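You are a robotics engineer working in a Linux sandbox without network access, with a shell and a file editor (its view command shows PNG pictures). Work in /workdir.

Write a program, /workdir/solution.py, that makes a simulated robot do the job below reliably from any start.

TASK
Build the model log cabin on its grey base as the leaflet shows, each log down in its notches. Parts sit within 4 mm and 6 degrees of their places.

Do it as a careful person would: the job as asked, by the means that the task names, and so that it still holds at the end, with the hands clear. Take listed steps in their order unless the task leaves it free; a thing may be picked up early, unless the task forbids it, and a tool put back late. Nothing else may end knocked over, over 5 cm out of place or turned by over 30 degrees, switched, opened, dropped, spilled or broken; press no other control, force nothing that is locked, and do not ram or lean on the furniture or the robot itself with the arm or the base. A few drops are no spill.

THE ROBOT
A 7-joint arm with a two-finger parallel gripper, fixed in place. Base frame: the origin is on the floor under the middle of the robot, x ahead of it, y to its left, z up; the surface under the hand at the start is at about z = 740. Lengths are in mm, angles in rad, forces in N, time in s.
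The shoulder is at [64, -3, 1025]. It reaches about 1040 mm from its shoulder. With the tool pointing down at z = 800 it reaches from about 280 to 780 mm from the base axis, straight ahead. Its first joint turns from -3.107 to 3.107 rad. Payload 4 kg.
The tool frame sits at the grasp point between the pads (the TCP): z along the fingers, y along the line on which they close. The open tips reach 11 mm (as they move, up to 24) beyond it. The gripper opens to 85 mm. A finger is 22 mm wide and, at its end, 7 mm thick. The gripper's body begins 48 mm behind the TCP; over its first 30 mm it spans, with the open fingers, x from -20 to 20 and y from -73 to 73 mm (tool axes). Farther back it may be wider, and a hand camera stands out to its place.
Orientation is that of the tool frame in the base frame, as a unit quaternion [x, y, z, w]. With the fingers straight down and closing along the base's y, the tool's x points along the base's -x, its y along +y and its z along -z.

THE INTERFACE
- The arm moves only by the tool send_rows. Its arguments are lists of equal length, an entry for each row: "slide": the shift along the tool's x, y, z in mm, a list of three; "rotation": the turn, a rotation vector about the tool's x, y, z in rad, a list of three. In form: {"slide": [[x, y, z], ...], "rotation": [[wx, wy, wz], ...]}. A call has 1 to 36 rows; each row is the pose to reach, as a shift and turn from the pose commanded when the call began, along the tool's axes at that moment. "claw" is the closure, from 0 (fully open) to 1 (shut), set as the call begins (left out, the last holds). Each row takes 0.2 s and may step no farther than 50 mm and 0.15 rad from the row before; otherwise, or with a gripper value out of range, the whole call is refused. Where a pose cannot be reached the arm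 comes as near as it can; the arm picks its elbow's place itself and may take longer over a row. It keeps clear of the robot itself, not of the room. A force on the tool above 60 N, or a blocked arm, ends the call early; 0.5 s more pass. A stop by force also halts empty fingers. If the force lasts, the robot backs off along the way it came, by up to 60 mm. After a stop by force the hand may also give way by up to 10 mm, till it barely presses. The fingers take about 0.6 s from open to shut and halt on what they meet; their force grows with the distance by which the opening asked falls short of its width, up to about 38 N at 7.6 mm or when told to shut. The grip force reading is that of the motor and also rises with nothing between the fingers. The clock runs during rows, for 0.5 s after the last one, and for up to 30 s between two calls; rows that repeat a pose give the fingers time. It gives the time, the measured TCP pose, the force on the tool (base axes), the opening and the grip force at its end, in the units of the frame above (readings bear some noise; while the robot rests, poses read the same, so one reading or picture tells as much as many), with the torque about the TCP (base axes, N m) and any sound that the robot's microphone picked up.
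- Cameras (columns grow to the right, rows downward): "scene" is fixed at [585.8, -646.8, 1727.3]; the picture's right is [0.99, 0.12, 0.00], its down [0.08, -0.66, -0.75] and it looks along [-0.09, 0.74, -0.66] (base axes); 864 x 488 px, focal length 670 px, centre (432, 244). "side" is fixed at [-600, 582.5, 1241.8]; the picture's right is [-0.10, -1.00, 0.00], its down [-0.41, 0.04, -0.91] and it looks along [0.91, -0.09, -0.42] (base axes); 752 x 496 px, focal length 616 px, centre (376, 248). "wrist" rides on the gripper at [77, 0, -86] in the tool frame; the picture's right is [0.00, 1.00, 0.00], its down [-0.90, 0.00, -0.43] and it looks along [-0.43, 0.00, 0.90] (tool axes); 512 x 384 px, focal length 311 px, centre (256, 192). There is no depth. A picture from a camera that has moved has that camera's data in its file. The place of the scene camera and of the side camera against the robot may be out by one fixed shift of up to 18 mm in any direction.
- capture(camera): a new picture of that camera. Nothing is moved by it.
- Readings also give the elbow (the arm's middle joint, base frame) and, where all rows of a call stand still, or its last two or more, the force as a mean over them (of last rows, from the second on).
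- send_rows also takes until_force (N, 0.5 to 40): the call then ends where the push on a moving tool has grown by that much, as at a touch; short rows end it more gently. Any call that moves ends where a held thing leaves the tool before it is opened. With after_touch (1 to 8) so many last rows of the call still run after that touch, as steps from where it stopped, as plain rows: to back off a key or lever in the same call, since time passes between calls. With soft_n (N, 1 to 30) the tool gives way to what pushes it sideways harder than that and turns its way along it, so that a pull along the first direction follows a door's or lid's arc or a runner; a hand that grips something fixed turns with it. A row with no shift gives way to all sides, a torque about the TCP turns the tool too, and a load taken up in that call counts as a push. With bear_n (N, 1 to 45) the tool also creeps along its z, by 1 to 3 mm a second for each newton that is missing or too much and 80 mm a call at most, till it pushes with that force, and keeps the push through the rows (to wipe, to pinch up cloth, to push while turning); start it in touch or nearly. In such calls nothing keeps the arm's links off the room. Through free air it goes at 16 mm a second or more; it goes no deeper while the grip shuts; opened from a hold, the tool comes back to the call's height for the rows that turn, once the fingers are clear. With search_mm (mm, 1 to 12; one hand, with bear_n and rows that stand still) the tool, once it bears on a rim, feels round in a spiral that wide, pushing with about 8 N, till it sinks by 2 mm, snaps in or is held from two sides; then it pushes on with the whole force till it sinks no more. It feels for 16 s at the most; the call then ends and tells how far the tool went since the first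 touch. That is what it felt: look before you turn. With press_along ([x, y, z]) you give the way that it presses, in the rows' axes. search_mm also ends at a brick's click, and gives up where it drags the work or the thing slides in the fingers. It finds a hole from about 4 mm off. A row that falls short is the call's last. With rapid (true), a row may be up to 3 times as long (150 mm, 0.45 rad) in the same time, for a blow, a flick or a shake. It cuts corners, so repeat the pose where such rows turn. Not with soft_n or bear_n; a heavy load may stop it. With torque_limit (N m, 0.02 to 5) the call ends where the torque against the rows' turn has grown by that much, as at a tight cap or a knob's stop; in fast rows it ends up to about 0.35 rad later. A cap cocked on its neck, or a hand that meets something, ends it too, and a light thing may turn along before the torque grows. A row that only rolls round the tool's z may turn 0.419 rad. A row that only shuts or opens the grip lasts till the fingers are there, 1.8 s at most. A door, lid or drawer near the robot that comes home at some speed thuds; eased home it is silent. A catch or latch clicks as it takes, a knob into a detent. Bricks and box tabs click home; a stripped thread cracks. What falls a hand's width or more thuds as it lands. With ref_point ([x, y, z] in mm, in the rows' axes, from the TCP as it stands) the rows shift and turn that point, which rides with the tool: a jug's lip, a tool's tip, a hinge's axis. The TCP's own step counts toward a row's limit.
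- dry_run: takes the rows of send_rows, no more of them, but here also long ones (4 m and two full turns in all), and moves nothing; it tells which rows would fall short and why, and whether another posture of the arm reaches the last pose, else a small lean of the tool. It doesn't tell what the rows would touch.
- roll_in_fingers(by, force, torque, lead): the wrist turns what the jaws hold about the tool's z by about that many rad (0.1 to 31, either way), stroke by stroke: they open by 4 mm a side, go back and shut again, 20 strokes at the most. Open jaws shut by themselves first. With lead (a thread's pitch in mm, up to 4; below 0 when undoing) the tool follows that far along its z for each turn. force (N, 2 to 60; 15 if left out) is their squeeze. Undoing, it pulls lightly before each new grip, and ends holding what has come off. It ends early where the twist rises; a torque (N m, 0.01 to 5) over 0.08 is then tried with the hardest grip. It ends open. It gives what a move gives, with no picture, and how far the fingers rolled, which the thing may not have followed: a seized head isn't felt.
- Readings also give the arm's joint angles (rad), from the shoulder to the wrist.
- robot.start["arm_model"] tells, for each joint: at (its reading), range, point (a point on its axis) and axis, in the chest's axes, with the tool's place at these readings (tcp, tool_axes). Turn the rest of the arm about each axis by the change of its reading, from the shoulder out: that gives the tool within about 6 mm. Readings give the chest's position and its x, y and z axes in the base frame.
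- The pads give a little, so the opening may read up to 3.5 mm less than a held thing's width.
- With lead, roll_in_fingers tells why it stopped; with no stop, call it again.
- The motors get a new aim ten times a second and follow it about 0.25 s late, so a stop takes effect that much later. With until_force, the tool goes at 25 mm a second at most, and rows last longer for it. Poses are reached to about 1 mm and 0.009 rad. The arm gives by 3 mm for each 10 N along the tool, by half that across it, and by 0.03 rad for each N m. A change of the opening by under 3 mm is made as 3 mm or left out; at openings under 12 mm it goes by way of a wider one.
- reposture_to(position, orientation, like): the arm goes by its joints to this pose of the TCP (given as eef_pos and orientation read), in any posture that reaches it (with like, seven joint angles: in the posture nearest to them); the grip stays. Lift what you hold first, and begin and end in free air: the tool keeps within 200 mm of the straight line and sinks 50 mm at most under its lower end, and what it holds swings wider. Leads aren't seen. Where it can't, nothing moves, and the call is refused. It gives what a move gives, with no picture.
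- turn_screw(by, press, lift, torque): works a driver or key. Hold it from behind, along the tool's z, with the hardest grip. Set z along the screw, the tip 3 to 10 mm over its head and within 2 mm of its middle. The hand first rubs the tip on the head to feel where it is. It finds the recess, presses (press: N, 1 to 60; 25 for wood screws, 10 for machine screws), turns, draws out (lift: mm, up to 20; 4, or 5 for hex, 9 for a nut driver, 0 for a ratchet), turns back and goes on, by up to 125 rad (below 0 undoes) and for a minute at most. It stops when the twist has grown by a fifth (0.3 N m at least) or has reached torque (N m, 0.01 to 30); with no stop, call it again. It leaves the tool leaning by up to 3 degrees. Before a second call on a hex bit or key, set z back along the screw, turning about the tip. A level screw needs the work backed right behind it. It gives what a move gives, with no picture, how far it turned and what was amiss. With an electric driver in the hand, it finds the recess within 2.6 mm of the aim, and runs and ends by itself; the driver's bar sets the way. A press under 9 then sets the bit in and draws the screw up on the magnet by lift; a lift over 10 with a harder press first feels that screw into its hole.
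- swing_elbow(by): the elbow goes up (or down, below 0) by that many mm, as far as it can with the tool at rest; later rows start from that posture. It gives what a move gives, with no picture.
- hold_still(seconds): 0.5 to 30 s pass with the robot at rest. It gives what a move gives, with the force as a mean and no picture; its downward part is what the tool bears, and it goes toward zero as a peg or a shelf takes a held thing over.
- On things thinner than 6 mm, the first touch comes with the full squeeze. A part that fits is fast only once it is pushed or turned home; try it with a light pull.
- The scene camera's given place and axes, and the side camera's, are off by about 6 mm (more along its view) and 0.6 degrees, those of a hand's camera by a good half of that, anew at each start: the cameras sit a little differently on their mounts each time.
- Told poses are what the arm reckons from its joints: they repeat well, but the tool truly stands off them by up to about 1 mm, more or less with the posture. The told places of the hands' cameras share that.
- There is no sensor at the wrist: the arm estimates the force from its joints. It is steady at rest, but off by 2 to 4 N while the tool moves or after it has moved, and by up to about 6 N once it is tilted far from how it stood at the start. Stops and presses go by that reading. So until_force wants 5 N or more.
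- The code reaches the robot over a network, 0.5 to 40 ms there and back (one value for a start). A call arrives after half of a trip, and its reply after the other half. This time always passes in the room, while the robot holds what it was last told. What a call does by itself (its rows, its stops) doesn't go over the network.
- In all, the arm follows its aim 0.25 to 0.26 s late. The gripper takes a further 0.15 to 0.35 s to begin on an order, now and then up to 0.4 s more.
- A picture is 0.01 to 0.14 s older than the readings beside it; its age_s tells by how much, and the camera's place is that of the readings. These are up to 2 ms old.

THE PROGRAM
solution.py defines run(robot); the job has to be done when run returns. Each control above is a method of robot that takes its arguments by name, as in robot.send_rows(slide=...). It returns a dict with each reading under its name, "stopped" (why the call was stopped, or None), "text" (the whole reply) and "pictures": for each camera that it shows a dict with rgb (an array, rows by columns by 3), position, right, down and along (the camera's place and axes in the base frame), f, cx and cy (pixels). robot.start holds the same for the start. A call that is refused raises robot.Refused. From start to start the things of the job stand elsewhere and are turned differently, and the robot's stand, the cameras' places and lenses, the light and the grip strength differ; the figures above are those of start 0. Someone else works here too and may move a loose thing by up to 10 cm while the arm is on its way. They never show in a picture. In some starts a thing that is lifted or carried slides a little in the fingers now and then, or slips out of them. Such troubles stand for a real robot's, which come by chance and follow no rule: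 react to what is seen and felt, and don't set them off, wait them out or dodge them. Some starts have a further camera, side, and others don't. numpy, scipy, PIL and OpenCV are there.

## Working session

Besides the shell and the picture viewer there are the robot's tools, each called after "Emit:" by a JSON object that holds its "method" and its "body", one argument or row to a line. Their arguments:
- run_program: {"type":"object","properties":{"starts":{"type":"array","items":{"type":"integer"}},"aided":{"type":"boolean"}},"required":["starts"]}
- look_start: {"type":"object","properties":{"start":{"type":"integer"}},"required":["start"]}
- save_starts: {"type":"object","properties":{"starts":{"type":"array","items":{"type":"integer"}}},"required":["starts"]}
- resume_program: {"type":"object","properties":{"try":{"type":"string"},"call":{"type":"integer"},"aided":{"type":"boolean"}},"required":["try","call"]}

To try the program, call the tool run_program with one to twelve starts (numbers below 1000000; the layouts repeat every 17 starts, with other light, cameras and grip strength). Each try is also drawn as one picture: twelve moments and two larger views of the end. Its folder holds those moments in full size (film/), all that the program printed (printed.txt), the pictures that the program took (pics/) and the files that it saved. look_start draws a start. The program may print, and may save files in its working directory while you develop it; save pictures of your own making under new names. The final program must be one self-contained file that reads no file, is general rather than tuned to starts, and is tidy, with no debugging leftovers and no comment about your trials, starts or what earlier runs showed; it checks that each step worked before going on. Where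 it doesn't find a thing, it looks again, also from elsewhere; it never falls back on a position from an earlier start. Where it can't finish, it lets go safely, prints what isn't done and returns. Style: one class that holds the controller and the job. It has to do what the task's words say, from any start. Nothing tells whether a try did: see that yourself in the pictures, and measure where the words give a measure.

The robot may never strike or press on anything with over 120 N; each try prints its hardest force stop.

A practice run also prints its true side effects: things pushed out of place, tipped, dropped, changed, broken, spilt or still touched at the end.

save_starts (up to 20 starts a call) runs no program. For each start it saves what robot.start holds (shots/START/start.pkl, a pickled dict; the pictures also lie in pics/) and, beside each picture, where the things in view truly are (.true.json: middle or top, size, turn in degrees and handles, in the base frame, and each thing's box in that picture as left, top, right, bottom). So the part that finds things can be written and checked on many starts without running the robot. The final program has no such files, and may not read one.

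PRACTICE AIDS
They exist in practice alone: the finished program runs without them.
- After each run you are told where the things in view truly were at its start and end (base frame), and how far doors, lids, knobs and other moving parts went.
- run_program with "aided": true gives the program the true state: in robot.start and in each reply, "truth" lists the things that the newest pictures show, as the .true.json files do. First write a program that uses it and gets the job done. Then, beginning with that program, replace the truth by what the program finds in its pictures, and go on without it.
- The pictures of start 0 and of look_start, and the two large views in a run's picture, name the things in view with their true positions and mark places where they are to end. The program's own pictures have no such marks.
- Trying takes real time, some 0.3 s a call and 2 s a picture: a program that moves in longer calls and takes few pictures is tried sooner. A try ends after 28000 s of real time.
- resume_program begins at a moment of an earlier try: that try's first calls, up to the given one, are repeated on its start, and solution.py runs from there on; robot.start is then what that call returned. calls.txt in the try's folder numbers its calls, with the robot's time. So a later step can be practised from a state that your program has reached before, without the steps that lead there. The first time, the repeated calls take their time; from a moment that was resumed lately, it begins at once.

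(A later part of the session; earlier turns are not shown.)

```bash
cd /workdir; cat src/e_look.py
```

```text
    # ------------------------------------------------------------ looking

    def take_in(self, picture):
        view = make_view(picture, self.reading['opening'], self.mount, self.lens)
        self.bias = view.hand.T[:3, 3] - self.reading['eef_pos']
        if self.tint is not None:
            view.colours = colours(view, self.tint)
        return view

    def look(self):
        return self.take_in(self.robot.capture(camera='wrist')['pictures']['wrist'])

    def viewpoint(self, target, distance, turn=0.0, tilt=0.0, aside=0.0):
        """The tool pose from which the camera sees the target in its middle; with no tilts, from straight above."""
        return (flat(*target, self.bearing(target) + turn) @ turned(aside, tilt) @ pose((0, 0, distance))
                @ DOWN @ turned(z=PI / 2) @ inv(MOUNT))

    def look_from(self, ways):
        """A list with the view from the first of the tool poses that the arm can take with room to spare."""
        for T in ways:
            if np.isfinite(self.strain(T)) and self.clearance(T, 30, 85) > 25:
                return [] if self.travel(T, 85) else [self.look()]
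        return []

    def look_round(self, target, distance=280):
        """Views of a spot from four sides."""
        views = []
        for tilt, aside in ((0.35, 0), (0, 0.38), (-0.35, 0), (0, -0.38)):
            views += self.look_from(self.viewpoint(target, distance + more, 0, tilt + lean, aside)
                                    for lean in TILTS for more in (0, 70))
        return views

    def work_bearings(self):
        """Between which bearings the scene camera shows brown things at the table's height."""
        picture = self.robot.capture(camera='scene')['pictures']['scene']
        tones = np.log(np.asarray(picture['rgb'], np.float32) + 10)
        brown = (tones[..., 0] - tones[..., 1] > 0.3) & (tones[..., 1] - tones[..., 2] > 0.3)
        row, column = np.nonzero(cv2.erode(brown.astype(np.uint8), np.ones((2, 2))))
        rays = picture['along'] + (np.outer(column - picture['cx'], picture['right'])
                                   + np.outer(row - picture['cy'], picture['down'])) / picture['f']
        spots = picture['position'] + rays * (TABLE + 15 - picture['position'][2]) / rays[:, 2:] - self.shoulder
        spots = spots[(norm(spots[:, :2]) > 280) & (norm(spots[:, :2]) < 950)]
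        if len(spots) < 200:
            return self.polar(self.aim)[1] + np.array([-1.3, 1.3])
        return np.percentile(np.arctan2(spots[:, 1], spots[:, 0]), (1, 99))

    def survey(self, margin=0.0, radii=(490, 730)):
        """Views from above, on arcs over the table."""
        low, high = self.bearings + (-margin, margin)
        bearings = np.linspace(low, high, int((high - low) / 0.3) + 2)
        if self.polar(self.aim)[1] > bearings.mean():
            bearings = bearings[::-1]
        self.straighten()
        views = []
        for radius in radii:
            for bearing in bearings:
                ways = [self.viewpoint(self.on_table(radius, bearing), 430, 0, tilt) for tilt in TILTS]
                self.raise_elbow()
                self.send(self.path([min(ways, key=lambda T: np.isinf(self.strain(T)))]))
                views.append(self.look())
            bearings = bearings[::-1]
        return views

    def find_table(self, views):
        """Takes the table's tint and outline from the views."""
        self.tint = table_tint(views)
        for view in views:
            view.colours = colours(view, self.tint)
        plan = make_plan(views, [], self.level)
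        bare = cv2.blur((plan_view(plan, WARM, 0) > 0.2) * 1.0, (15, 15)) > 0.6
        _, labels, stats, _ = cv2.connectedComponentsWithStats(bare.astype(np.uint8))
        if len(stats) < 2:
            raise Unfinished('no table is to be seen')
        cells = np.argwhere(labels == 1 + stats[1:, cv2.CC_STAT_AREA].argmax())[:, ::-1]
        self.outline = cv2.convexHull((plan.corner + cells * plan.step).astype(np.float32))[:, 0]

    def inside(self, point):
        """How far a point lies within the table's edge."""
        return cv2.pointPolygonTest(self.outline, (float(point[0]), float(point[1])), True)

    def missing(self, kind):
        return KINDS[kind].count - sum(x.kind == kind for x in self.things)

    def judge(self, views, part):
        """How well edges and colours bear out that a part is where it is thought to be."""
        others = self.others(part)
        return agreement(views, part, others)[0] * max(contrast(views, part, others), 0)

    def plausible(self, part):
        """Whether a find is clear of all known things, and is neither a bit of the leaflet nor one that came to nothing."""
        sheet = [x for x in self.things if x.kind == 'leaflet' and KINDS[part.kind].colour == COOL]
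        again = any(x.kind == part.kind and apart(x.T, part.T)[0] < 15 for x in self.phantoms)
        return (gap(part.shape, part.T, self.others()) > -3 and gap(part.shape, part.T, sheet, 30) >= 30
                and not (again and part.doubtful))

    def detect(self, views, kinds, fallen=False):
        """Adds the missing parts that the views show, standing on the table or in any way that they may have fallen."""
        for kind in filter(self.missing, kinds):
            sort, others, found = KINDS[kind], self.others(), []
            plan, loose = make_plan(views, others, self.level), fallen and bool(sort.rests)
            spread = play(kind, 4) * (1 if loose else (0.75, 0.75, 0.12, 0, 0, 1))
            turns = [way.turn for way in sort.rests if way.cost != 4] if loose else [turned()]
            for turn in turns[:1] if len(sort.twins) > 1 else turns:
                for T in candidates(kind, turn, plan, self.outline, 2 * self.missing(kind) + 8, loose):
                    near = sorted(views, key=lambda view: norm(view.eye[:2, 3] - T[:2, 3]))[:6]
                    for twin, yaw in itertools.product(sort.twins if loose else sort.twins[:1], both_ways(0, sort.vague)):
                        part = thing(kind, flat(*T[:3, 3], yaw) @ flat(*-T[:3, 3]) @ T @ twin)
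                        if loose and kind == 'roof':
                            onto_colour(near, part)
                        fit(near, [part], others, spread, rounds=1 + loose)
                        if kind != 'gable' or evidence(near, [part], others) > evidence(near, [thing('cross log', part.T)], others):
                            found.append((self.judge(near, part), part))
            self.note('tried', kind, *[round(pair[0], 2) for pair in sorted(found, key=lambda pair: -pair[0])[:8]])
            for score, part in sorted(found, key=lambda pair: -pair[0]):
                part.doubtful = score < 1.5 * sort.least
                if self.missing(kind) and score > sort.least and self.plausible(part):
                    part.twins = sort.twins if loose else sort.twins[sort.twins[:, 2, 2] > 0.9]
                    part.votes = np.zeros(len(part.twins))
                    self.things.append(part)
                    self.tell_apart(views, part)
                    self.note('found', part, score, part.T[:3, 3], part.T[2, :3])

    def seat_camera(self, views):
        """Looks at the base from several sides and works out how the camera really sits on the hand."""
        close = []
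        for turn, distance in ((-1.9, 250), (-1.0, 300), (0, 230), (1.0, 260), (1.9, 290)):
            close += self.look_from(self.viewpoint(self.base.T[:3, 3], distance, turn * share, tilt)
                                    for share in (1, 0.8, 0.6) for tilt in (0.45, 0.3, 0.15, 0.6, 0))
        useful = close + sorted(views, key=lambda view: norm(view.eye[:2, 3] - self.base.T[:2, 3]))[:5]
        for _ in range(2):
            self.lens = calibrate(useful, self.base, self.lens)
            for view in views + close:
                set_lens(view, self.lens)
        self.level = self.base.T[2, 3]
        return close

    def take_stock(self):
        """Finds the table, the base and all parts, and calibrates the wrist camera."""
        self.bearings = self.work_bearings()
        views = []
        for margin, radii in ((0, (490, 730)), (0.5, (430, 600, 770))):
            views += self.survey(margin, radii)
            self.find_table(views)
            self.detect(views, ('base', 'leaflet', 'roof'))
            if not self.missing('base'):
                break
        else:
            raise Unfinished('the base is not to be found')
        self.base = next(x for x in self.things if x.kind == 'base')
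        views += self.seat_camera(views)
        self.find_table(views)
        self.things, self.base.place = [self.base], np.eye(4)
        self.detect(views, KINDS)

    # ------------------------------------------------------------ keeping track

    def cabin(self):
        return [x for x in self.things if x.place is not None]

    def loose(self, kind=None):
        return [x for x in self.others() if x.place is None and x.kind != 'leaflet' and kind in (None, x.kind)]

    def built(self, step):
        return [slot for slot in self.slots if slot.step == step and slot.part]

    def next_slot(self):
        return next((slot for slot in self.slots if not slot.part), None)

    def by_cabin(self, part, reach=40):
        """Whether a part is that near the cabin, or would be if it fell."""
        poses = part.T, resting(part.kind, part.T, self.level)
        return any(gap(part.shape, T, self.cabin(), reach) < reach for T in poses)

    def forget(self, part):
        """Gives up a part's pose; it will be looked for round there."""
        self.things = [x for x in self.things if x is not part]
        self.lost.append(part)
        if part.doubtful:
            self.phantoms.append(part)

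    def tell_apart(self, views, part):
        """Keeps, of the poses that look nearly the same, the one that all views so far bear out best."""
        if len(part.twins) > 1:
            others, rivals = self.others(part), [thing(part.kind, part.T @ twin) for twin in part.twins]
            for rival in rivals:
                fit(views, [rival], others, play(part.kind, 1), rounds=0)
            part.votes += [evidence(views, [rival], others) for rival in rivals]
            best = part.votes.argmax()
            if apart(part.T, rivals[best].T)[1] > 0.4:
                part.T, part.twins = rivals[best].T, inv(part.twins[best]) @ part.twins

    def in_view(self, views, part, share=0.5):
        return agreement(views, part, self.others(part))[1] > share * len(part.shape.points)

    def confirm(self, views, part, strictness=0.9):
        """Refits a loose part; tells whether it is still there, or None if the views don't show enough of it."""
        others, before = self.others(part), part.T
        if not self.in_view(views, part, 0.3):
            return None
        fit(views, [part], others, np.array([2, 2, 0.5, 0.004, 0.004, 2.5 / part.shape.radius]), flat(*part.T[:3, 3]))
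        self.tell_apart(views, part)
        score = agreement(views, part, others)[0] * (0.35 + 0.65 * colour_shares(views, part, others)[0])
        if score < strictness * KINDS[part.kind].least:
            part.T = before
            return False
        return True

    def review(self, views, target=None):
        """Checks the loose parts against new views, the target most strictly, and forgets those that are gone."""
        for part in self.loose():
            there = self.confirm(views, part, 0.9 if part is target or len(views) > 1 else 0.55)
            if there and part is target and part.doubtful:
                there = bool(agreement(views, part, self.others(part))[0] > max(KINDS[part.kind].sure, 0.3))
                part.doubtful = not there
            if there is False:
                self.forget(part)

    def search(self, views):
        """Looks in the views for what is missing, in the next place on the cabin and anywhere else."""
        self.review(views)
        slot = self.next_slot()
        if slot and self.missing(slot.kind):
            part = thing(slot.kind, self.goal(slot))
            if self.in_view(views, part):
                self.adopt(views, part, slot, 0 if contrast(views, part, self.others()) > 0.1 else 0.42)
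        self.detect(views, KINDS, fallen=True)

    def find_missing(self):
        """Looks for parts that aren't where they were: first round their last places, then everywhere."""
        for _ in range(5):
            self.lost = [x for x in self.lost if self.missing(x.kind)]
            if self.lost:
                part = self.lost.pop()
                height = max([x.T[2, 3] for x in self.cabin()]) if self.by_cabin(part) else self.level
                self.search(self.look_round(np.r_[part.T[:2, 3], (height + self.level) / 2 + 10]))
        for margin, radii in ((0.15, (430, 600, 770)), (0.5, (400, 520, 680))):
            slot = self.next_slot()
            if slot and (sum(map(self.missing, KINDS)) > self.unseen or not self.loose(slot.kind)):
                self.search(self.survey(margin, radii))
        self.lost, self.unseen = [], sum(map(self.missing, KINDS))

    def see_held(self, view, roll=0.0):
        """Measures how the part sits in the fingers and takes it out of the view. Returns how well it fits there."""
        part, tool = self.held.part, view.hand.T
        part.T = tool @ self.held.taken
        refit([view], [part], self.others() + [view.hand], (0.8, 0.5, 0.3, 0.015, 0.004, 0.005),
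              (1 + 5 * abs(tool[2, 0]), 0.6, 6, 0.04 + roll, 0.07, 0.01),
              tool @ pose((0, 0, finger_tip(self.reading['opening']) - 8)))
        self.held.seat = inv(tool) @ part.T
        score = agreement([view], part, self.others() + [view.hand])[0]
        self.note(' held', score, twist(inv(self.held.taken) @ self.held.seat))
        if roll or apart(self.held.taken, self.held.seat)[0] > 4:
            self.held.taken = self.held.seat
        view.open = view.open * (cv2.dilate(silhouette(view, [part]), np.ones((7, 7))) == 0)
        return score

    def move_cabin(self, T):
        """Takes the cabin to stand level at a pose, and returns that."""
        upright = flat(*T[:2, 3], self.level, yaw_of(T))
        for part in self.cabin():
            part.T = upright @ part.place
        return upright

    def see_cabin(self, views, step=0):
        """Measures where the cabin stands, and where the parts of one step sit on it. False if it is seen to be gone."""
        cabin, others, upright = self.cabin(), self.others(), self.move_cabin(self.base.T)
        shown = sum(len(edges.pixel) for edges in all_edges(views, cabin, others))
        if shown > 150:
            refit(views, cabin, others, (0.7, 0.7, 0.5, 0.002, 0.002, 0.004), (2, 2, 0.6, 0.002, 0.002, 0.015), upright)
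        self.note(' cabin', twist(inv(upright) @ self.base.T), evidence(views, cabin, others, 0) / (shown + 1e-9), shown)
        if shown > 150 and evidence(views, cabin, others, 0.27) < 0:
            self.move_cabin(upright)
            return False
        for part in (slot.part for slot in self.built(step)):
            fit(views, [part], others, play(part.kind, 0.4) * (1, 1, 0, 0, 0, 1), rounds=0)
            part.place = inv(self.base.T) @ part.T
        return True

    def find_cabin(self, views):
        """Finds the cabin again after it has been pushed away."""
        cabin, start, found = self.cabin(), self.base.T, []
        for x, y in itertools.product(both_ways(0, 35, 70), repeat=2):
            upright = self.move_cabin(flat(x, y, 0) @ start)
            fit(views, cabin, self.others(), np.array([12, 12, 0, 0, 0, 0.12]), upright, rounds=2)
            found.append((evidence(views, cabin, self.others()), self.base.T))
        self.move_cabin(max(found, key=lambda pair: pair[0])[1])

    def goal(self, slot):
        """Where a part belongs: at its place, drawn a little toward the parts below where these sit off theirs."""
        below = self.built(slot.step - 1)
        if slot.kind == 'chimney':
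            return self.base.T @ below[0].part.place @ inv(below[0].meant) @ slot.place
        wire, rows, offsets = apply(slot.place, shape_of(slot.kind).wire), [np.diag([0.1, 0.1, 10])], [np.zeros(3)]
        for lower in below:
            touch = wire[depth(lower.part.shape, apply(inv(lower.place), wire)) > -2.5]
            if len(touch):
                x, y = touch.mean(0)[:2] - slot.place[:2, 3]
                rows.append([(1, 0, -y), (0, 1, x)])
                offsets.append((apply(lower.part.place @ inv(lower.meant), touch) - touch).mean(0)[:2])
        pull = 0.4 * np.linalg.lstsq(np.vstack(rows), np.concatenate(offsets), rcond=None)[0]
        x, y, yaw = np.clip(pull, (-1, -1, -0.012), (1, 1, 0.012))
        return self.base.T @ flat(x, y, 0) @ slot.place @ turned(z=yaw)

    def sits(self, views, part, slot, least=0):
        """Measures a part on the cabin, and tells whether it is down in a place."""
        others, goal = self.others(part), self.goal(slot)
        start = min((goal @ A for A in KINDS[part.kind].alike), key=lambda T: apart(T, part.T)[1])
        seen = thing(part.kind, start)
        refit(views, [seen], others, play(part.kind, 1), play(part.kind, 3), start)
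        error = apply(seen.T, part.shape.corners) - apply(start, part.shape.corners)
        score = agreement(views, seen, others)[0]
        self.note('sits', part, score, twist(inv(start) @ seen.T), np.abs(error[:, 2]).max())
        if score < max(least, KINDS[part.kind].sure) or max(np.abs(error[:, 2]).max(), norm(error.mean(0))) > 2.8:
            return False
        seen.T = start
        fit(views, [seen], others, play(part.kind, 1.5) * (1, 1, 0, 0, 0, 1), flat(*start[:3, 3]))
        part.T, part.place = seen.T, inv(self.base.T) @ seen.T
        slot.meant = slot.place @ inv(goal) @ start
        return apart(start, seen.T)[1] < 0.07

    def adopt(self, views, part, slot, least=0):
        """Makes a part that sits in a place part of the cabin. Tells whether it does."""
        self.see_cabin(views)
        if self.sits(views, part, slot, least):
            slot.part, self.things = part, self.others(part) + [part]
        else:
            part.place = None
        return slot.part is part

    def inspect(self):
        """Looks at the cabin from all round; uppermost parts that are seen to have left their places are given up."""
        for _ in range(3):
            views = self.look_round(np.r_[self.base.T[:2, 3], max(x.T[2, 3] for x in self.cabin())], 250)
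            if self.see_cabin(views):
                break
            self.find_cabin(views)
        self.shaken = False
        for slot in self.slots[::-1]:
            part = slot.part
            if part and gap(part.shape, flat(0, 0, 6) @ part.T, self.others(part)) > -2:
                if self.in_view(views, part) and not self.sits(views, part, slot):
                    slot.part, self.shaken = None, True
                    self.forget(part)
```

```bash
cd /workdir; cat src/d_motion.py src/f_plan.py
```

```text
# ---------------------------------------------------------------- the job

class Unfinished(Exception):
    """The job can't go on."""


class CabinBuilder:
    """Moves the arm, keeps track of the parts and builds the cabin."""

    def __init__(self, robot):
        self.robot, self.reading = robot, robot.start
        joints = np.array(robot.start['arm_model']['point'])
        self.shoulder = np.array(robot.start['chest position']) + (*joints[0, :2], joints[1, 2])
        self.lens, self.bias = np.eye(4), np.zeros(3)
        self.tint, self.outline, self.bearings, self.level = None, None, None, TABLE
        self.things, self.lost, self.phantoms, self.unseen, self.slots = [], [], [], 0, leaflet_slots()
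        self.base, self.held, self.shaken = None, None, False
        picture = robot.start['pictures']['wrist']
        self.mount = pose((0, 0, (inv(told_pose(picture)) @ self.tool() @ MOUNT)[2, 3]))
        self.take_in(picture)
        self.aim, self.adrift = self.tool(), False

    # ------------------------------------------------------------ moving

    def tool(self):
        return pose(self.reading['eef_pos'] + self.bias, Rotation.from_quat(self.reading['orientation']).as_rotvec())

    def send(self, poses, opening=None, touching=False, **options):
        """Runs through the poses, keeping track of the commanded one. Returns why the arm stopped early, or None."""
        if opening is not None:
            options['claw'] = float(np.interp(opening, OPENINGS, CLAWS))
        for first in range(0, len(poses), 36):
            rows = poses[first:first + 36]
            steps = np.array([twist(inv(self.aim) @ T) for T in rows])
            self.reading = self.robot.send_rows(slide=steps[:, :3].tolist(), rotation=steps[:, 3:].tolist(), **options)
            if self.reading['stopped']:
                self.aim, self.adrift = self.tool(), True
                return self.reading['stopped']
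            self.aim = rows[-1]
            if not touching:
                miss = twist(inv(self.aim) @ self.tool())
                self.adrift = self.adrift or norm(miss[:3]) > 3 or norm(miss[3:]) > 0.04
                self.aim, self.adrift = self.aim @ untwist(miss * (1 if self.adrift else 0.15)), False
                if norm(miss[:3]) > 15 or norm(miss[3:]) > 0.15:
                    return 'out of reach'
        return None

    def feel(self, corners, step, force=8):
        """Goes slowly through the corners till the tool meets something."""
        return self.send(self.path(corners, step), touching=True, until_force=force)

    def fingers(self, opening):
        self.send([self.aim] * 2, opening, touching=True)

    def rise(self, height):
        return self.send(self.path([flat(0, 0, height) @ self.aim], 20))

    def polar(self, T):
        """Radius, bearing and height of a tool pose, with its turn and its lean against that bearing."""
        x, y = T[:2, 3] - self.shoulder[:2]
        local = turned(z=-np.arctan2(y, x))[:3, :3] @ T[:3, :3]
        lean = np.cross((0, 0, -1), local[:, 2])
        lean *= np.arctan2(norm(lean), -local[2, 2]) / max(norm(lean), 1e-9)
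        return np.r_[np.hypot(x, y), np.arctan2(y, x), T[2, 3], yaw_of(turned(*-lean)[:3, :3] @ local), lean[:2]]

    def cartesian(self, polar):
        radius, bearing, height, turn, *lean = polar
        return flat(*self.shoulder[:2], height, bearing) @ pose((radius, 0, 0), (*lean, 0)) @ turned(z=turn) @ DOWN

    def bearing(self, point):
        return np.arctan2(*(point[:2] - self.shoulder[:2])[::-1])

    def on_table(self, radius, bearing):
        return np.r_[self.shoulder[:2], self.level] + radius * heading(bearing)

    def posture(self, T):
        """How the arm takes tool poses with its elbow up: the wrist's distance, bend and roll, and the elbow's place."""
        wrist = T[..., :3, 3] - HAND * T[..., :3, 2] - self.shoulder
        span = norm(wrist)[..., None]
        out = wrist / span
        up = (0, 0, 1) - out * out[..., 2:]
        cosine = np.clip((span ** 2 + FOREARM ** 2 - UPPER_ARM ** 2) / (2 * span * FOREARM), -1, 1)
        forearm = out * cosine - up / norm(up)[..., None] * np.sqrt(1 - cosine ** 2)
        x, y, z = np.moveaxis((forearm[..., None] * T[..., :3, :3]).sum(-2), -1, 0)
        elbow = wrist - FOREARM * forearm
        return Record(span=span[..., 0], bend=np.arccos(np.clip(z, -1, 1)), roll=np.abs(np.arctan2(y, x)),
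                      backward=(np.cross(forearm, np.cross(up, out)) * T[..., :3, 2]).sum(-1),
                      ahead=(elbow * out)[..., :2].sum(-1) / norm(out[..., :2]), height=elbow[..., 2] + self.shoulder[2])

    def strain(self, T):
        """What tool poses cost the arm; infinite where it can't take them."""
        arm = self.posture(T)
        cost = (0.1 * arm.roll + ramp(arm.roll, 2.2, 2.7) + 0.5 * ramp(arm.span, SPAN - 20, SPAN)
                + ramp(-arm.bend, -0.5, -0.25) + ramp(arm.backward, -0.1, 0.2))
        fine = (arm.span < SPAN) & (arm.span > 300) & (arm.bend > 0.25) & (arm.bend < 1.95)
        return np.where(fine & (arm.roll < 2.7) & (arm.ahead > 60), cost, np.inf)

    def contorted(self):
        """Whether the arm is bent over backward at the shoulder or the wrist, turned over or wound up."""
        joints = self.reading['joint angles']
        return (min(joints[1], joints[5]) < 0 or max(abs(joints[2]), abs(joints[4]) - 2) > 1.3
                or abs(self.polar(self.aim)[3] - joints[6]) > PI + abs(joints[4]) / 2)

    def straighten(self):
        """Takes the open hand up high, and a contorted arm into its plain posture."""
        self.send(self.path([flat(0, 0, max(0, TABLE + 320 - self.aim[2, 3])) @ self.aim]), 85)
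        bearing = self.polar(self.aim)[1]
        for radius, height in itertools.product((420, 480, 360), (330, 400)):
            if self.contorted():
                T = self.cartesian((radius, bearing, TABLE + height, 0, 0, 0))
                with suppress(self.robot.Refused):
                    self.reading = self.robot.reposture_to(
                        position=T[:3, 3].tolist(), orientation=Rotation.from_matrix(T[:3, :3]).as_quat().tolist(),
                        like=[bearing, 0.3, 0, 1.5, 0, 1.4, 0])
                    self.aim, self.adrift = self.tool(), False

    def raise_elbow(self):
        """Takes back the elbow's drift to the side."""
        sunk = self.posture(self.aim).height - self.reading['elbow'][2]
        if sunk > 20:
            self.reading = self.robot.swing_elbow(by=float(sunk))

    def within_reach(self, T):
        """The tool pose, moved toward or away from the shoulder if it lies too far or too near."""
        wrist = T[:3, 3] - HAND * T[:3, 2] - self.shoulder
        limits = np.sqrt(np.maximum(np.square((290, SPAN + 2)) - wrist[2] ** 2, 0))
        return flat(*(wrist[:2] * (np.clip(1, *limits / norm(wrist[:2])) - 1)), 0) @ T

    def path(self, corners, step=40.0, pause=True):
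        """Rows from the present aim through the corners, on arcs round the robot."""
        rows = [self.aim]
        for corner in corners:
            start = self.polar(rows[-1])
            change = self.polar(corner) - start
            length = norm(change[:3] * (1, start[0] + max(change[0], 0), 1))
            angle = abs(change[1] + change[3]) + norm(change[4:]) + 0.6 * abs(change[1])
            shares = np.linspace(0, 1, int(max(length / step, angle / 0.13)) + 2)[1:]
            rows += [self.within_reach(self.cartesian(start + change * share)) for share in shares]
            rows += rows[-1:] * pause
        return rows[1:]

    def others(self, *parts):
        """All known things but these and the one in the hand."""
        parts += (self.held.part,) if self.held else ()
        return [x for x in self.things if all(x is not part for part in parts)]

    def bodies(self, T, opening=0):
        """The hand at a tool pose and what it holds, as solids with their poses."""
        hand = [(hand_shape(round(max(opening, self.reading['opening']))), T)]
        return hand + [(self.held.part.shape, T @ self.held.seat)] if self.held else hand

    def height(self, T):
        """How far the hand and what it holds are above the table."""
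        return min(lowest(*body) for body in self.bodies(T)) - self.level

    def clearance(self, T, most, opening=0):
        """The least distance of the hand and what it holds from all things; the leaflet gets a wider berth."""
        things = self.others()
        sheet = [x for x in things if x.kind == 'leaflet']
        for body in self.bodies(T, opening):
            most = min(gap(*body, things, most), gap(*body, sheet, most + 12) - 12)
        return most

    def lowered(self, rows):
        """The rows, each as low as the things below allow."""
        drops = np.zeros(len(rows))
        for i, T in enumerate(rows):
            while self.height(T) - drops[i] >= 45 and self.clearance(flat(0, 0, -drops[i] - 10) @ T, 18) >= 17:
                drops[i] += 10
        return [flat(0, 0, -drop) @ T for drop, T in zip(minimum_filter1d(drops, 3), rows)]

    def travel(self, end, opening=None):
        """Goes to a pose over and round all known things; a part is carried low. Returns why it stopped, or None."""
        if not self.held:
            self.raise_elbow()
            if self.contorted():
                self.straighten()
        most, best = -np.inf, None
        ways = itertools.product((35, 50, 65, 85, 110, 140, 180, 230), (0, 70, 140, 220))
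        least = 0 if self.held and not self.unseen else 75
        if self.shaken:
            least = max(x.T[2, 3] for x in self.cabin()) - self.level + 75
        for height, inward in sorted(ways, key=lambda way: way[0] + way[1] / 5):
            corners = [flat(0, 0, max(0, max(height, least) - self.height(T))) @ T for T in (self.aim, end)]
            if inward:
                limit = max(max(self.polar(T)[0] for T in corners) - inward, 400)
                corners[1:1] = [self.cartesian(np.minimum(self.polar(T), (limit, *[np.inf] * 5))) for T in corners]
            rows = self.path(corners, 25, False)[len(self.path(corners[:1], 25, False)) - 1:]
            room = 18.0
            for T in rows[1:]:
                room = min(self.clearance(T, room, opening or 0), self.height(T))
                if room < min(most, 15):
                    break
            if room > most + 1:
                most, best = room, (corners, rows)
            if room >= 15:
                break
        corners, rows = best
        if not self.held:
            if opening and self.clearance(self.aim, 5, opening) < 5:
                self.send(self.path(corners[:1]))
            return self.send(self.path(corners + [end]), opening)
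        rows = rows if least else self.lowered(rows)
        return self.send(self.path([rows[0], *rows, rows[-1], end, end], 30, False))

    # ------------------------------------------------------------ planning

    def room(self, tool, width, things):
        """How widely the fingers may open round a part at a tool pose, and what tight quarters cost there."""
        for spare in (10, 7, 5):
            hand = hand_shape(width + spare)
            free = lowest(hand, tool) - self.level + 2.5
            free = 8.0 if free > 3 else free
            for back in (0, 25, 50):
                free = gap(hand, tool @ pose((0, 0, -back)), things, free) if free > -1.5 else free
            if free > 1.5:
                break
        return width + spare, 0.15 * (10 - spare) + np.interp(free, (-1.5, 0.5, 1.5, 4), (8, 3, 0.8, 0), left=np.inf)

    def ways_down(self, kind, goal):
        """The poses in which a part may be let go at a goal, with their costs."""
        sort = KINDS[kind]
        rolls = both_ways(*np.arange(0, sort.slack + 0.01, 0.04))
        return (np.array([flat(0, 0, 11 * abs(roll)) @ goal @ turned(roll) @ A for roll in rolls for A in sort.alike]),
                np.repeat(10 * np.abs(rolls), len(sort.alike)))

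    def way_costs(self, kind, ways, held):
        """What each way down (columns) costs the arm with each grip (rows)."""
        tools = ways[0] @ held[:, None]
        above = flat(0, 0, KINDS[kind].lead + 4) @ tools
        wrists = tools[..., 2, 3] - HAND * tools[..., 2, 2] - self.level
        flatness = np.where((wrists > 105) & (tools[..., 2, 2] < 0.1), 3 * ramp(tools[..., 2, 2], -0.65, -0.3), np.inf)
        return ways[1] + np.maximum(self.strain(tools), self.strain(above)) + flatness

    def set_down(self, part, held, width, goal):
        """The best way to let a part go at a goal with a given grip, or None."""
        ways, best, limit = self.ways_down(part.kind, goal), None, np.inf
        costs = self.way_costs(part.kind, ways, held[None])[0]
        for i in np.argsort(costs):
            if not costs[i] < limit:
                break
            cost = costs[i] + self.room(ways[0][i] @ held, width, self.others(part))[1]
            if cost < limit:
                best, limit = Record(cost=cost, against=inv(goal) @ ways[0][i]), cost
        return best

    def choose_grip(self, parts, goal, limit=np.inf):
        """The best grip that takes one of the parts and sets it down at a goal, or else on the table; or None."""
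        best = None
        for part in parts:
            table, alike = grips(part.kind), KINDS[part.kind].alike
            tools = part.T @ alike[:, None] @ table.take
            first = table.cost + self.strain(tools) + too_flat(tools)
            if goal is None:
                total = first + table.aside
            else:
                total = first + self.way_costs(part.kind, self.ways_down(part.kind, goal), table.held).min(1)
            for turn, i in zip(*np.unravel_index(np.argsort(total, axis=None)[:1000], total.shape)):
                if not total[turn, i] < limit - 0.1:
                    break
                width = int(table.width[i])
                opening, cost = self.room(tools[turn, i], width, self.others(part))
                if total[turn, i] + cost < limit:
                    down = Record(cost=table.aside[i]) if goal is None else self.set_down(part, table.held[i], width, goal)
                    if down and first[turn, i] + cost + down.cost < limit:
                        limit = first[turn, i] + cost + down.cost
                        best = Record(part=part, cost=limit, width=width, opening=opening,
                                      take=alike[turn] @ table.take[i], held=alike[turn] @ table.held[i])
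            limit -= 0.4 * bool(best and best.part is part)
        return best

    def free_spot(self):
        """Where near the hand the held part may be left: as upright as may be, in the clear and in easy reach."""
        part, held, others = self.held.part, inv(self.held.seat), self.others()
        lying = lay_down(part.kind, held, self.held.width)[0]
        rim = np.linspace(self.outline, np.roll(self.outline, 1, 0), 60).reshape(-1, 2)
        taken = cKDTree(np.vstack([rim] + [apply(x.T, x.shape.wire)[:, :2] for x in others]))
        spots = [self.on_table(radius, bearing) for radius in range(420, 681, 26)
                 for bearing in np.arange(self.bearings[0] - 0.2, self.bearings[1] + 0.2, 0.05)]
        poses = np.array([flat(*spot, yaw) @ lying for spot in spots if self.inside(spot) > 40
                          for yaw in np.arange(0, 2 * PI, PI / 6)])
        points = part.shape.wire[::1 + len(part.shape.wire) // 30]
        clear = taken.query(points @ poses[:, :2, :3].swapaxes(1, 2) + poses[:, None, :2, 3])[0].min(1)
        costs = (self.strain(poses @ held) + 5 * ramp(-clear, -50, -10) + norm(poses[:, :2, 3] - self.aim[:2, 3]) / 300
                 + np.abs(norm(poses[:, :2, 3] - self.shoulder[:2]) - 540) / 200)
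        for T in poses[np.argsort(costs)[:min(500, np.isfinite(costs).sum())]]:
            opening, tight = self.room(T @ held, self.held.width, others)
            if gap(part.shape, T, others) > 10 and np.isfinite(tight) and self.clearance(T @ held, 8) > 7:
                return T, opening
        raise Unfinished(f'there is no free spot for the {part.kind}')

    def stroke(self, part, angle, length):
        """How the finger tips can slide a part along a heading: the tool's poses on the way and the opening, or None."""
        way, bearing, corners = heading(angle), self.bearing(part.T[:3, 3]), apply(part.T, part.shape.corners)
        opening = int(np.clip(np.ptp(corners @ heading(angle + PI / 2)) - 40, 0, 30))
        hand, shares, others = hand_shape(opening), np.linspace(0, 1, 9), self.others(part)
        heights = sorted({max(corners[:, 2].max() - bite, self.level + 3) for bite in (99, 13, 4)})
        for height, lean, flip in itertools.product(heights, (0, 0.3, 0.45, 0.6, 0.7, 0.78, 0.85), (0, PI)):
            tools = [flat(*(part.T[:3, 3] + way * length * share), bearing) @ turned(y=min(length * share / 450 - lean, 0))
                     @ turned(z=angle - bearing + flip) @ DOWN for share in shares]
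            tools = np.array([flat(0, 0, height - lowest(hand, T)) @ T for T in tools])
            while gap(hand, tools[0], [part]) < 2 or (tools[0, :3, 3] - part.T[:3, 3]) @ way > -15:
                tools = flat(*(-2 * way)) @ tools
            if (np.isfinite(self.strain(np.array([flat(0, 0, 20) @ tools[0], *tools]))).all()
                    and all(gap(hand, T, others) > 2 for T in tools)):
                return list(tools), opening
        return None

    def plan_shove(self, part):
        """The stroke that slides a part to where it is grasped best, or None."""
        others, start, best, limit = self.others(part), part.T, None, 14
        tight = min(gap(part.shape, start, others), 4) - 1
        angles = [self.bearing(start[:3, 3]) + PI + off for off in both_ways(0, 0.3, 0.6)]
        for length, angle in itertools.product((60, 90, 120, 170), angles + [yaw_of(start) + k * PI / 2 for k in range(4)]):
            track = [flat(*(heading(angle) * s)) @ start for s in range(0, length + 1, 10)]
            if (min(map(self.inside, apply(track[-1], part.shape.corners))) > 5
                    and all(gap(part.shape, T, others) > tight for T in track)):
                part.T = track[-1]
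                grip, part.T = self.choose_grip([part], None, limit - length / 70), start
                stroke = grip and self.stroke(part, angle, length)
                if stroke:
                    best, limit = stroke, grip.cost + length / 70
        return best
```

```bash
cd /workdir; cat src/g_job.py src/z_run.py; cat dev/dbg.py dev/res.py; cat dev/t52.py dev/cs.py dev/t50.py dev/t54.py
```

```text
    # ------------------------------------------------------------ handling

    def holding(self):
        """Whether the fingers still have the part; if not, it is given up for lost and the hand is drawn up."""
        if self.reading['opening'] > self.held.width - 5:
            return True
        part = self.held.part
        part.T, self.held = self.tool() @ self.held.seat, None
        self.shaken = self.shaken or self.by_cabin(part)
        self.forget(part)
        self.rise(70)
        return False

    def grasp(self, grip):
        """Goes down on a part, with two looks on the way, and shuts the fingers. Returns how it sits then, or None."""
        part = grip.part
        planned = part.T @ grip.take
        for back in (38, 0):
            self.review([self.look()], part)
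            tool = part.T @ grip.take
            if self.lost or apart(tool, planned)[0] > 5 or apart(tool, planned)[1] > 0.2:
                return None
            self.send(self.path([tool @ pose((0, 0, -back))], 10), touching=not back, until_force=8)
        if (inv(tool) @ self.tool())[2, 3] > -3.5:
            if self.adrift:
                self.send(self.path([self.tool() @ pose((0, 0, -2))]))
            self.fingers(0)
            if abs(self.reading['opening'] - grip.width) < 4.5:
                return inv(grip.held @ untwist(twist(inv(tool) @ self.tool()) * (1, 0, 1, 0, 1, 0)))
            self.fingers(grip.opening)
        self.forget(part)
        return None

    def pick(self, grip):
        """Takes a part and lifts it. Tells whether it is in the hand."""
        above = grip.part.T @ grip.take @ pose((0, 0, -70))
        if self.travel(above, grip.opening):
            return False
        seat = self.grasp(grip)
        if seat is None:
            self.send(self.path([above]))
            return False
        self.held, start = Record(part=grip.part, width=grip.width, seat=seat, taken=seat), self.aim
        self.rise(35)
        if self.holding() and self.see_held(self.look(), apart(grip.held, grip.take)[1]) < 0.18:
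            self.feel([start], 8)
            self.release(grip.opening)
            self.forget(grip.part)
        return self.held is not None

    def release(self, opening):
        """Lets go, backs away and returns the view from there."""
        self.held.part.T, self.held = self.tool() @ self.held.seat, None
        self.fingers(opening)
        self.send(self.path([self.aim @ pose((0, 0, -25)), self.aim @ pose((0, 0, -70))], 20))
        return self.look()

    def over(self, slot, way, offset, height):
        """The tool pose that holds the part over a place, a little beside it."""
        return flat(0, 0, height) @ self.goal(slot) @ flat(*offset, 0) @ way.against @ inv(self.held.seat)

    def check(self, slot):
        """Looks at the held part and at the cabin below it. Tells whether both are as they should be."""
        if not self.holding():
            return False
        view = self.look()
        if self.see_held(view) < 0.15:
            return False
        self.shaken = not self.see_cabin([view], slot.step - 1)
        return not self.shaken

    def put(self, slot):
        """Sets the held part down in a place, with fresh looks on the way; where it sticks, a little beside.

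        Returns the view after letting go, or None.
        """
        part, lead, bumps = self.held.part, KINDS[slot.kind].lead, 0
        way = self.set_down(part, inv(self.held.seat), self.held.width, self.goal(slot))
        if not way or self.travel(self.over(slot, way, (0, 0), lead + 25)) or not self.check(slot):
            return None
        for offset in sorted(itertools.product(both_ways(0, 1.1, 2.2), both_ways(0, 1.2)), key=norm):
            opening, tight = self.room(self.over(slot, way, (0, 0), 0), self.held.width, self.others())
            if np.isinf(tight) or bumps > 2:
                break
            self.send(self.path([self.over(slot, way, offset, lead + 3)], 15), until_force=10)
            if not self.check(slot):
                break
            tool = self.over(slot, way, offset, 0)
            self.feel([flat(0, 0, lead + 1.5) @ tool, tool], 5)
            if not self.holding():
                return None
            target = tool @ self.held.seat
            self.see_held(self.look())
            high = (apply(part.T, part.shape.corners) - apply(target, part.shape.corners))[:, 2]
            self.note(' down', *map(float, offset), self.tool()[2, 3] - tool[2, 3], high.mean(), high.max())
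            if self.tool()[2, 3] - tool[2, 3] < 1.5 or (high.mean() < 3 and high.max() < 4.8):
                return self.release(opening)
            bumps += high.mean() > lead + 2.5
            self.rise(max(lead + 3 - high.mean(), 3))
        self.rise(lead + 20)
        self.shaken = True
        return None

    def put_aside(self):
        """Sets the held part down on a free spot of the table."""
        part = self.held.part
        spot, opening = self.free_spot()
        self.travel(flat(0, 0, 20) @ spot @ inv(self.held.seat))
        if self.holding():
            self.see_held(self.look())
            self.feel([spot @ inv(self.held.seat)], 8)
        if self.held and self.holding():
            view = self.release(opening)
            part.T = resting(part.kind, spot, self.level)
            part.twins = KINDS[part.kind].twins
            part.votes = np.zeros(len(part.twins))
            if not self.confirm([view], part):
                self.forget(part)

    def shove(self, part):
        """Slides a part that can't be grasped to where it can. Tells whether there was a way."""
        stroke = self.plan_shove(part)
        if stroke:
            tools, opening = stroke
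            if not self.travel(flat(0, 0, 20) @ tools[0], opening):
                self.feel(tools[:1], 8)
            if apart(self.aim, tools[0])[0] < 4:
                self.send(self.path(tools[1:], 10, False), touching=True, until_force=15)
            way = (tools[-1] - tools[0])[:3, 3] * (1, 1, 0)
            part.T = flat(*(self.aim[:2, 3] - tools[0][:2, 3]), 0) @ part.T
            self.send(self.path([flat(*(-5 * way / norm(way))) @ self.aim]))
            self.rise(40)
            self.forget(part)
        return bool(stroke)

    def in_the_way(self):
        """The uppermost loose part that touches the cabin or lies on another part, or None."""
        strays = [x for x in self.loose() if self.by_cabin(x, 4) or gap(x.shape, x.T, self.others(x)) < 4
                  and (lowest(x.shape, x.T) > self.level + 4 or 0.06 < abs(x.T[2, 0]) < 0.99)]
        return max(strays, key=lambda x: apply(x.T, x.shape.corners)[:, 2].max(), default=None)

    def perches(self, slot):
        """Where a gable that lies flat can be stood up by a level hand: on the ends of the top logs, by a free place."""
        return [Record(kind='gable', step=slot.step, place=flat(19 * np.sign(x.place[0, 3]), 0, 5.5) @ x.place)
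                for x in self.slots if x.kind == slot.kind == 'gable' and not x.part]

    def choose_move(self, parts, slot):
        """The grip for one of the parts and the place that it is to go to, which is None for the table."""
        if parts[0].kind == slot.kind:
            fallen = [part for part in parts if abs(part.T[2, 2]) < 0.7]
            moves = [(self.choose_grip(fallen, self.goal(perch)), perch) for perch in self.perches(slot)]
            if not any(grip for grip, _ in moves):
                moves = [(self.choose_grip(parts, self.goal(slot), 4 + 2 * slot.tries), slot)]
            if any(grip for grip, _ in moves):
                return min((move for move in moves if move[0]), key=lambda move: move[0].cost)
        return self.choose_grip(parts, None), None

    def work_on(self, slot):
        """Makes one move toward filling a place: puts a part there, or first where it can be taken better."""
        stray, goal = self.in_the_way(), self.goal(slot)
        parts = [stray] if stray else sorted(self.loose(slot.kind), key=lambda x: norm(x.T[:2, 3] - goal[:2, 3]))
        if not parts:
            raise Unfinished(f'no {slot.kind} is to be found')
        on_cabin = bool(stray) and self.by_cabin(stray, 4)
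        grip, place = (self.choose_grip(parts, None), None) if on_cabin else self.choose_move(parts, slot)
        self.note('grip', parts[0], place is slot or bool(place) and 'PERCH', grip and grip.cost, grip and apart(grip.take, grip.held)[1], grip and grip.opening)
        if not grip:
            if not any(map(self.shove, parts)):
                raise Unfinished(f'the {parts[0].kind} cannot be grasped')
        elif self.pick(grip):
            view = place and apart(inv(grip.held), self.held.seat)[0] < 9 and self.put(place)
            if view and not (self.adopt([view], grip.part, slot) if place is slot else self.confirm([view], grip.part)):
                self.forget(grip.part)
            if self.held and self.holding():
                self.put_aside()
            self.shaken = self.shaken or on_cabin

    def let_go(self):
        """Leaves what the hand holds on whatever is below, and takes the hand clear."""
        if self.held:
            self.feel([flat(0, 0, -self.height(self.aim)) @ self.aim], 10)
            self.release(self.held.width + 8)
        self.rise(60)

    def build(self):
        try:
            self.take_stock()
            while slot := self.next_slot():
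                slot.tries += 1
                if slot.tries > 14:
                    raise Unfinished(f'the {slot.kind} does not go into its place')
                self.find_missing()
                if self.shaken:
                    self.inspect()
                elif slot is self.next_slot():
                    self.work_on(slot)
            print('The cabin is built.')
        except (Unfinished, self.robot.Refused) as why:
            left = [f'{slot.kind} (step {slot.step})' for slot in self.slots if not slot.part]
            print(f'Not finished: {why}. Not in place: {", ".join(left)}.')
        self.let_go()


def run(robot):
    CabinBuilder(robot).build()


import pickle, time, sys, traceback
np.set_printoptions(suppress=True, precision=2, linewidth=200)
class Spy:
    def __init__(s, r): s.r=r; s.start=r.start; s.Refused=r.Refused; s.n=0; s.log=[]
    def __getattr__(s, name):
        def call(**k):
            o=getattr(s.r,name)(**k); s.n+=1; s.log.append((name,k,o)); return o
        return call
class Dbg(CabinBuilder):
    f=None
    def out(self,*a):
        if Dbg.f is None: Dbg.f=open('log.txt','w'); Dbg.t0=time.time(); Dbg.states=[]
        print(f'{self.robot.n} {time.time()-Dbg.t0:.0f}s',*[round(float(x),2) if isinstance(x,(float,np.floating)) else x for x in a],file=Dbg.f,flush=True)
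    def state(self,tag):
        import copy
        Dbg.states.append(dict(n=self.robot.n,tag=tag,lens=self.lens,mount=self.mount,tint=self.tint,level=self.level,outline=self.outline,opening=self.reading['opening'],bearings=self.bearings,
            things=[(x.kind,x.T,bool(self.held) and x is self.held.part,x.place) for x in self.things],seat=self.held.seat if self.held else None,width=self.held.width if self.held else None,
            slots=[(next((i for i,x in enumerate(self.things) if x is s.part),None),getattr(s,'meant',None)) for s in self.slots]))
    def note(self,tag,*a):
        a=[x.kind if hasattr(x,'kind') else (x*[1,1,1,57.3,57.3,57.3] if isinstance(x,np.ndarray) and x.shape==(6,) else x) for x in a]
        self.out(tag,*a); self.state(tag)
    def send(self, poses, opening=None, touching=False, **k):
        r=super().send(poses, opening, touching, **k); e=twist(inv(poses[-1])@self.tool())*[1,1,1,57.3,57.3,57.3]
        if r or norm(e[:3])>2.5 or opening==0: self.out('   send',r and r[:45],'err',e,'F',self.reading['ft_force'],'open',self.reading['opening'])
        snd=[l for l in self.reading['text'].splitlines() if 'sound' in l or 'heard' in l]
        if snd: self.out('   ',*snd)
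        return r
    def confirm(self,views,part,*a):
        T=part.T; r=super().confirm(views,part,*a)
        if r is False or r and (apart(T,part.T)[0]>1.5 or apart(T,part.T)[1]>.05): self.note(' confirm',part,r,part.T[:3,3],twist(inv(T)@part.T),self.judge(views,part))
        return r
    def search(self,views):
        self.note('SEARCH',len(views),[k for k in KINDS if self.missing(k)]); super().search(views); self.note('searched',[k for k in KINDS if self.missing(k)])
    def forget(self,part):
        self.note('FORGET',part,part.T[:3,3]); super().forget(part)
    def raise_elbow(self):
        n=self.robot.n; e=self.reading['elbow'][2]; T=self.tool(); super().raise_elbow()
        if self.robot.n>n: self.out('  elbow',e,self.reading['elbow'][2],self.posture(self.aim).height,apart(T,self.tool())[0],self.reading['stopped'])
    def put_aside(self):
        self.note('ASIDE'); return super().put_aside()
    def inspect(self):
        self.note('INSPECT'); return super().inspect()
    def shove(self,part):
        self.note('SHOVE'); return super().shove(part)
def run(robot):
    spy=Spy(robot); b=Dbg(spy); b.out('start')
    try: b.build()
    finally:
        b.state('end'); b.out('end',twist(b.lens)*[1,1,1,1e3,1e3,1e3],b.level,b.reading['t'],[s.kind for s in b.slots if not s.part][:1])
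        pickle.dump((robot.start,spy.log,Dbg.states),open('trace.pkl','wb'))


DROPS=globals().get('DROPS',[])
class Dropper(Dbg):
    carrying=False
    def travel(self,end,opening=None):
        self.carrying=bool(self.held)
        try: return super().travel(end,opening)
        finally: self.carrying=False
    def send(self,poses,opening=None,touching=False,**k):
        if self.carrying and self.held and DROPS and DROPS[0][0]=='any':
            import random,os
            if not hasattr(self,'rng'): self.rng=random.Random(os.getcwd())
            _,p,lo,hi=DROPS[0]
            if self.rng.random()<p and not getattr(self,'just',0): DROPS[0]=(self.held.part.kind,self.rng.uniform(lo,hi)); self.just=2
            else: self.just=max(getattr(self,'just',0)-1,0)
        if self.carrying and self.held and DROPS and DROPS[0][0]==self.held.part.kind:
            kind,frac=DROPS.pop(0)
            if frac is not None:
                n=max(1,int(len(poses)*frac)); super().send(poses[:n]); self.note('DROP',kind,(self.aim@self.held.seat)[:3,3])
                super().send(poses[n:n+2] or poses[-1:],self.held.width+12); super().send([self.aim]*2,0,True); return 'dropped'
        return super().send(poses,opening,touching,**k)
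def run(robot):
    spy=Spy(robot); states=[]
    if RUN:
        start,log,states=pickle.load(open(f'/workdir/runs/{RUN}/trace.pkl','rb')); spy.start=start; spy.log=log[:N]; spy.n=N
    b=Dropper(spy); b.out('start')
    if RUN:
        Dbg.states=[s for s in states if s['n']<=N]; st=Dbg.states[-1]
        b.lens,b.tint,b.level,b.outline,b.bearings=[st[k] for k in('lens','tint','level','outline','bearings')]
        for k,T,h,p in st['things']:
            x=thing(k,T); x.place=p; b.things.append(x)
            if h: b.held=Record(part=x,seat=st['seat'],taken=st['seat'],width=st['width'])
        b.base=next(x for x in b.things if x.kind=='base')
        for sl,(i,m) in zip(b.slots,st['slots']): sl.part=None if i is None else b.things[i]; sl.meant=m
        b.reading=next(o for nm,k,o in spy.log[::-1] if nm!='capture'); b.look(); b.aim=b.tool(); b.take_stock=lambda:None
    try: b.build()
    finally:
        b.state('end'); b.out('end',twist(b.lens)*[1,1,1,1e3,1e3,1e3],b.level,b.reading['t'],[s.kind for s in b.slots if not s.part][:1])
        pickle.dump((spy.start,spy.log,Dbg.states),open('trace.pkl','wb'))
from cs import *
from multiprocessing import Pool
def gain(views,part,others,near,base):
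    shown=sum(len(e.pixel) for e in all_edges(views,[part],others))
    return (evidence(views,near+[part],others+[part])-base)/(shown+30)
def one(c):
    if not c['truth']: return ''
    b,V=load_case(c); b.see_cabin(V); kind=c['kind']; sort=KINDS[kind]; others=b.others(); plan=make_plan(V,others,b.level); t0=time.time()
    near=b.cabin(); base=evidence(V,near,others); F=[]
    turns=[way.turn for way in sort.rests if way.cost!=4]
    for turn in turns[:1] if len(sort.twins)>1 else turns:
        for T in candidates(kind,turn,plan,b.outline,10,True):
            for twin in sort.twins:
                p=thing(kind,T@twin); fit(V,[p],others,play(kind,4),rounds=2); F.append(('c',p))
    t1=time.time()-t0
    lying=resting(kind,turned(),0); yaw=yaw_of(c['last'])
    for dx,dy,dyaw in itertools.product((-20,0,20),(-20,0,20),(-.3,0,.3)):
        xy=c['last'][:2,3]+(dx,dy); cell=((xy-plan.corner)/2).round().astype(int)@(1,plan.size[0])
        tu,lifts=settle(kind,lying,yaw+dyaw,plan,np.array([cell])); k=np.flatnonzero(np.isfinite(lifts[:,0]))[0]
        p=thing(kind,flat(*xy,b.level+lifts[k,0])@tu[k]@lying); fit(V,[p],others,play(kind,8),rounds=2)
        for twin in sort.twins:
            q=thing(kind,p.T@twin); fit(V,[q],others,play(kind,2),rounds=1); F.append(('l',q))
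    R=[]
    for src,p in F:
        g=gap(p.shape,p.T,others)
        a,sh=agreement(V,p,others)
        if g>-3 and a>.2: R.append((gain(V,p,others,near,base),a,contrast(V,p,others),src,min(norm(p.T[:3,3]-x) for x in c['truth']),sh/len(p.shape.points),g))
    R.sort(reverse=True); f=lambda r:f'g {r[0]:.2f} a {r[1]:.2f} c {r[2]:.2f} {r[3]} d {r[4]:.0f} sh {r[5]:.1f}'
    T=[r for r in R if r[4]<4]; X=[r for r in R if r[4]>=6]
    return f"{c['run']} {c['n']} {kind}: TRUE {f(T[0]) if T else '-'} n {sum(r[3]=='c' for r in T)}/{sum(r[3]=='l' for r in T)} | FALSE {f(X[0]) if X else '-'} | maxa {max([r[1] for r in X],default=0):.2f} t {t1:.0f} {time.time()-t0:.0f}\n"
if __name__=='__main__':
    for r in Pool(2).imap(one,CASES): print(r,end='',flush=True)
from rp import *
def load_case(c):
    t=Trace.__new__(Trace); t.start=c['start']; t.log=[]; st=c['st']; t.reading=lambda n:c['reading']
    b=t.builder(c['n'],st); V=[]
    for p,o in c['pics']:
        v=make_view(p,o,st.get('mount',np.eye(4)),st['lens']); v.rgb=p['rgb']; v.colours=colours(v,st['tint']); V.append(v)
    b.note=lambda *a:None
    return b,V
CASES=pickle.load(open('/workdir/tmp/cases.pkl','rb'))
def show(b,V,k=1.2,extra=[]):
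    L=b.things+extra; ims=[drawv(v,v.rgb,extra or L,L,k) for v in V]
    while len(ims)<4: ims.append(ims[0]*0)
    cv2.imwrite('/workdir/tmp/o.png',np.vstack([np.hstack(ims[i:i+2]) for i in (0,2)])[...,::-1])
from rp import *
from multiprocessing import Pool
def cases(run):
    t=Trace(run); lines=open(f'/workdir/runs/{run}/log.txt').read().splitlines(); R=[]
    for i,l in enumerate(lines):
        if ' SEARCH 4 ' in l:
            n=int(l.split()[0]); f=[s for s in t.states if s['tag']=='FORGET' and s['n']<n and s['n']>n-14]
            if not f: continue
            st=t.state(n,'SEARCH'); now=[(k,T.tobytes()) for k,T,h,p in st['things']]
            kind=[x for x in lines[:i] if ' FORGET ' in x][-1].split('FORGET ')[1].split(' [')[0]
            gone=[(k,T) for k,T,h,p in f[-1]['things'] if k==kind and (k,T.tobytes()) not in now]
            b=t.builder(n,st)
            if not gone or not b.by_cabin(thing(*gone[0])): continue
            ns=[i for i in range(n,0,-1) if t.log[i-1][0]=='capture'][:4]
            tr={tuple(np.round(x.get('centre',x.get('middle')))):x for i in ns for x in t.log[i-1][2].get('truth',[]) if kind in x['name']}
            tr=[np.array(c) for c in tr if all(norm(np.array(c)-y.T[:3,3])>4 for y in b.things if y.kind==kind)]
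            R.append(dict(run=run,n=n,kind=kind,last=gone[0][1],truth=tr,st=st,start={k:v for k,v in t.start.items() if k!='pictures'}|{'pictures':{'wrist':t.start['pictures']['wrist']}},pics=[(t.log[i-1][2]['pictures']['wrist'],t.reading(i)['opening']) for i in ns],reading={k:v for k,v in t.reading(n).items() if k!='pictures'}))
            print(run,n,kind,gone[0][1][:3,3].round(),tr,flush=True)
    return R
if __name__=='__main__':
    import os
    old=pickle.load(open('../tmp/cases.pkl','rb')) if os.path.exists('../tmp/cases.pkl') else []
    pickle.dump(old+sum(Pool(2).map(cases,sys.argv[1:]),[]),open('../tmp/cases.pkl','wb'))
from rp import *
t=Trace('022_start1'); st0=t.state(44); b=t.builder(44,st0); b.find_table([t.view(i,st0) for i in range(2,45) if t.log[i-1][0]=='capture']); outline=b.outline
for n,k in((352,33),(369,4),(424,27)):
    st=t.state(n,'SEARCH'); b=t.builder(n,st); b.outline=outline
    ns=[i for i in range(n,0,-1) if t.log[i-1][0]=='capture'][:k]; views=[t.view(i,st) for i in ns]
    others=b.others(); plan=make_plan(views,others,b.level)
    for T in candidates('beam',turned(),plan,outline,4,True):
        near=sorted(views,key=lambda v:norm(v.eye[:2,3]-T[:2,3]))[:6]; out=[]
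        for sp,r in((play('beam',4),2),(play('beam',2),1),(play('beam',2),0),(play('beam',3)*(1,1,.2,0,.2,1),1)):
            p=thing('beam',T); fit(near,[p],others,sp,rounds=r); out.append(f'{p.T[:3,3].round()} {agreement(near,p,others)[0]:.2f} {b.judge(near,p):.2f}')
        print(n,T[:3,3].round(),T[2,0].round(2),' | '.join(out))
```

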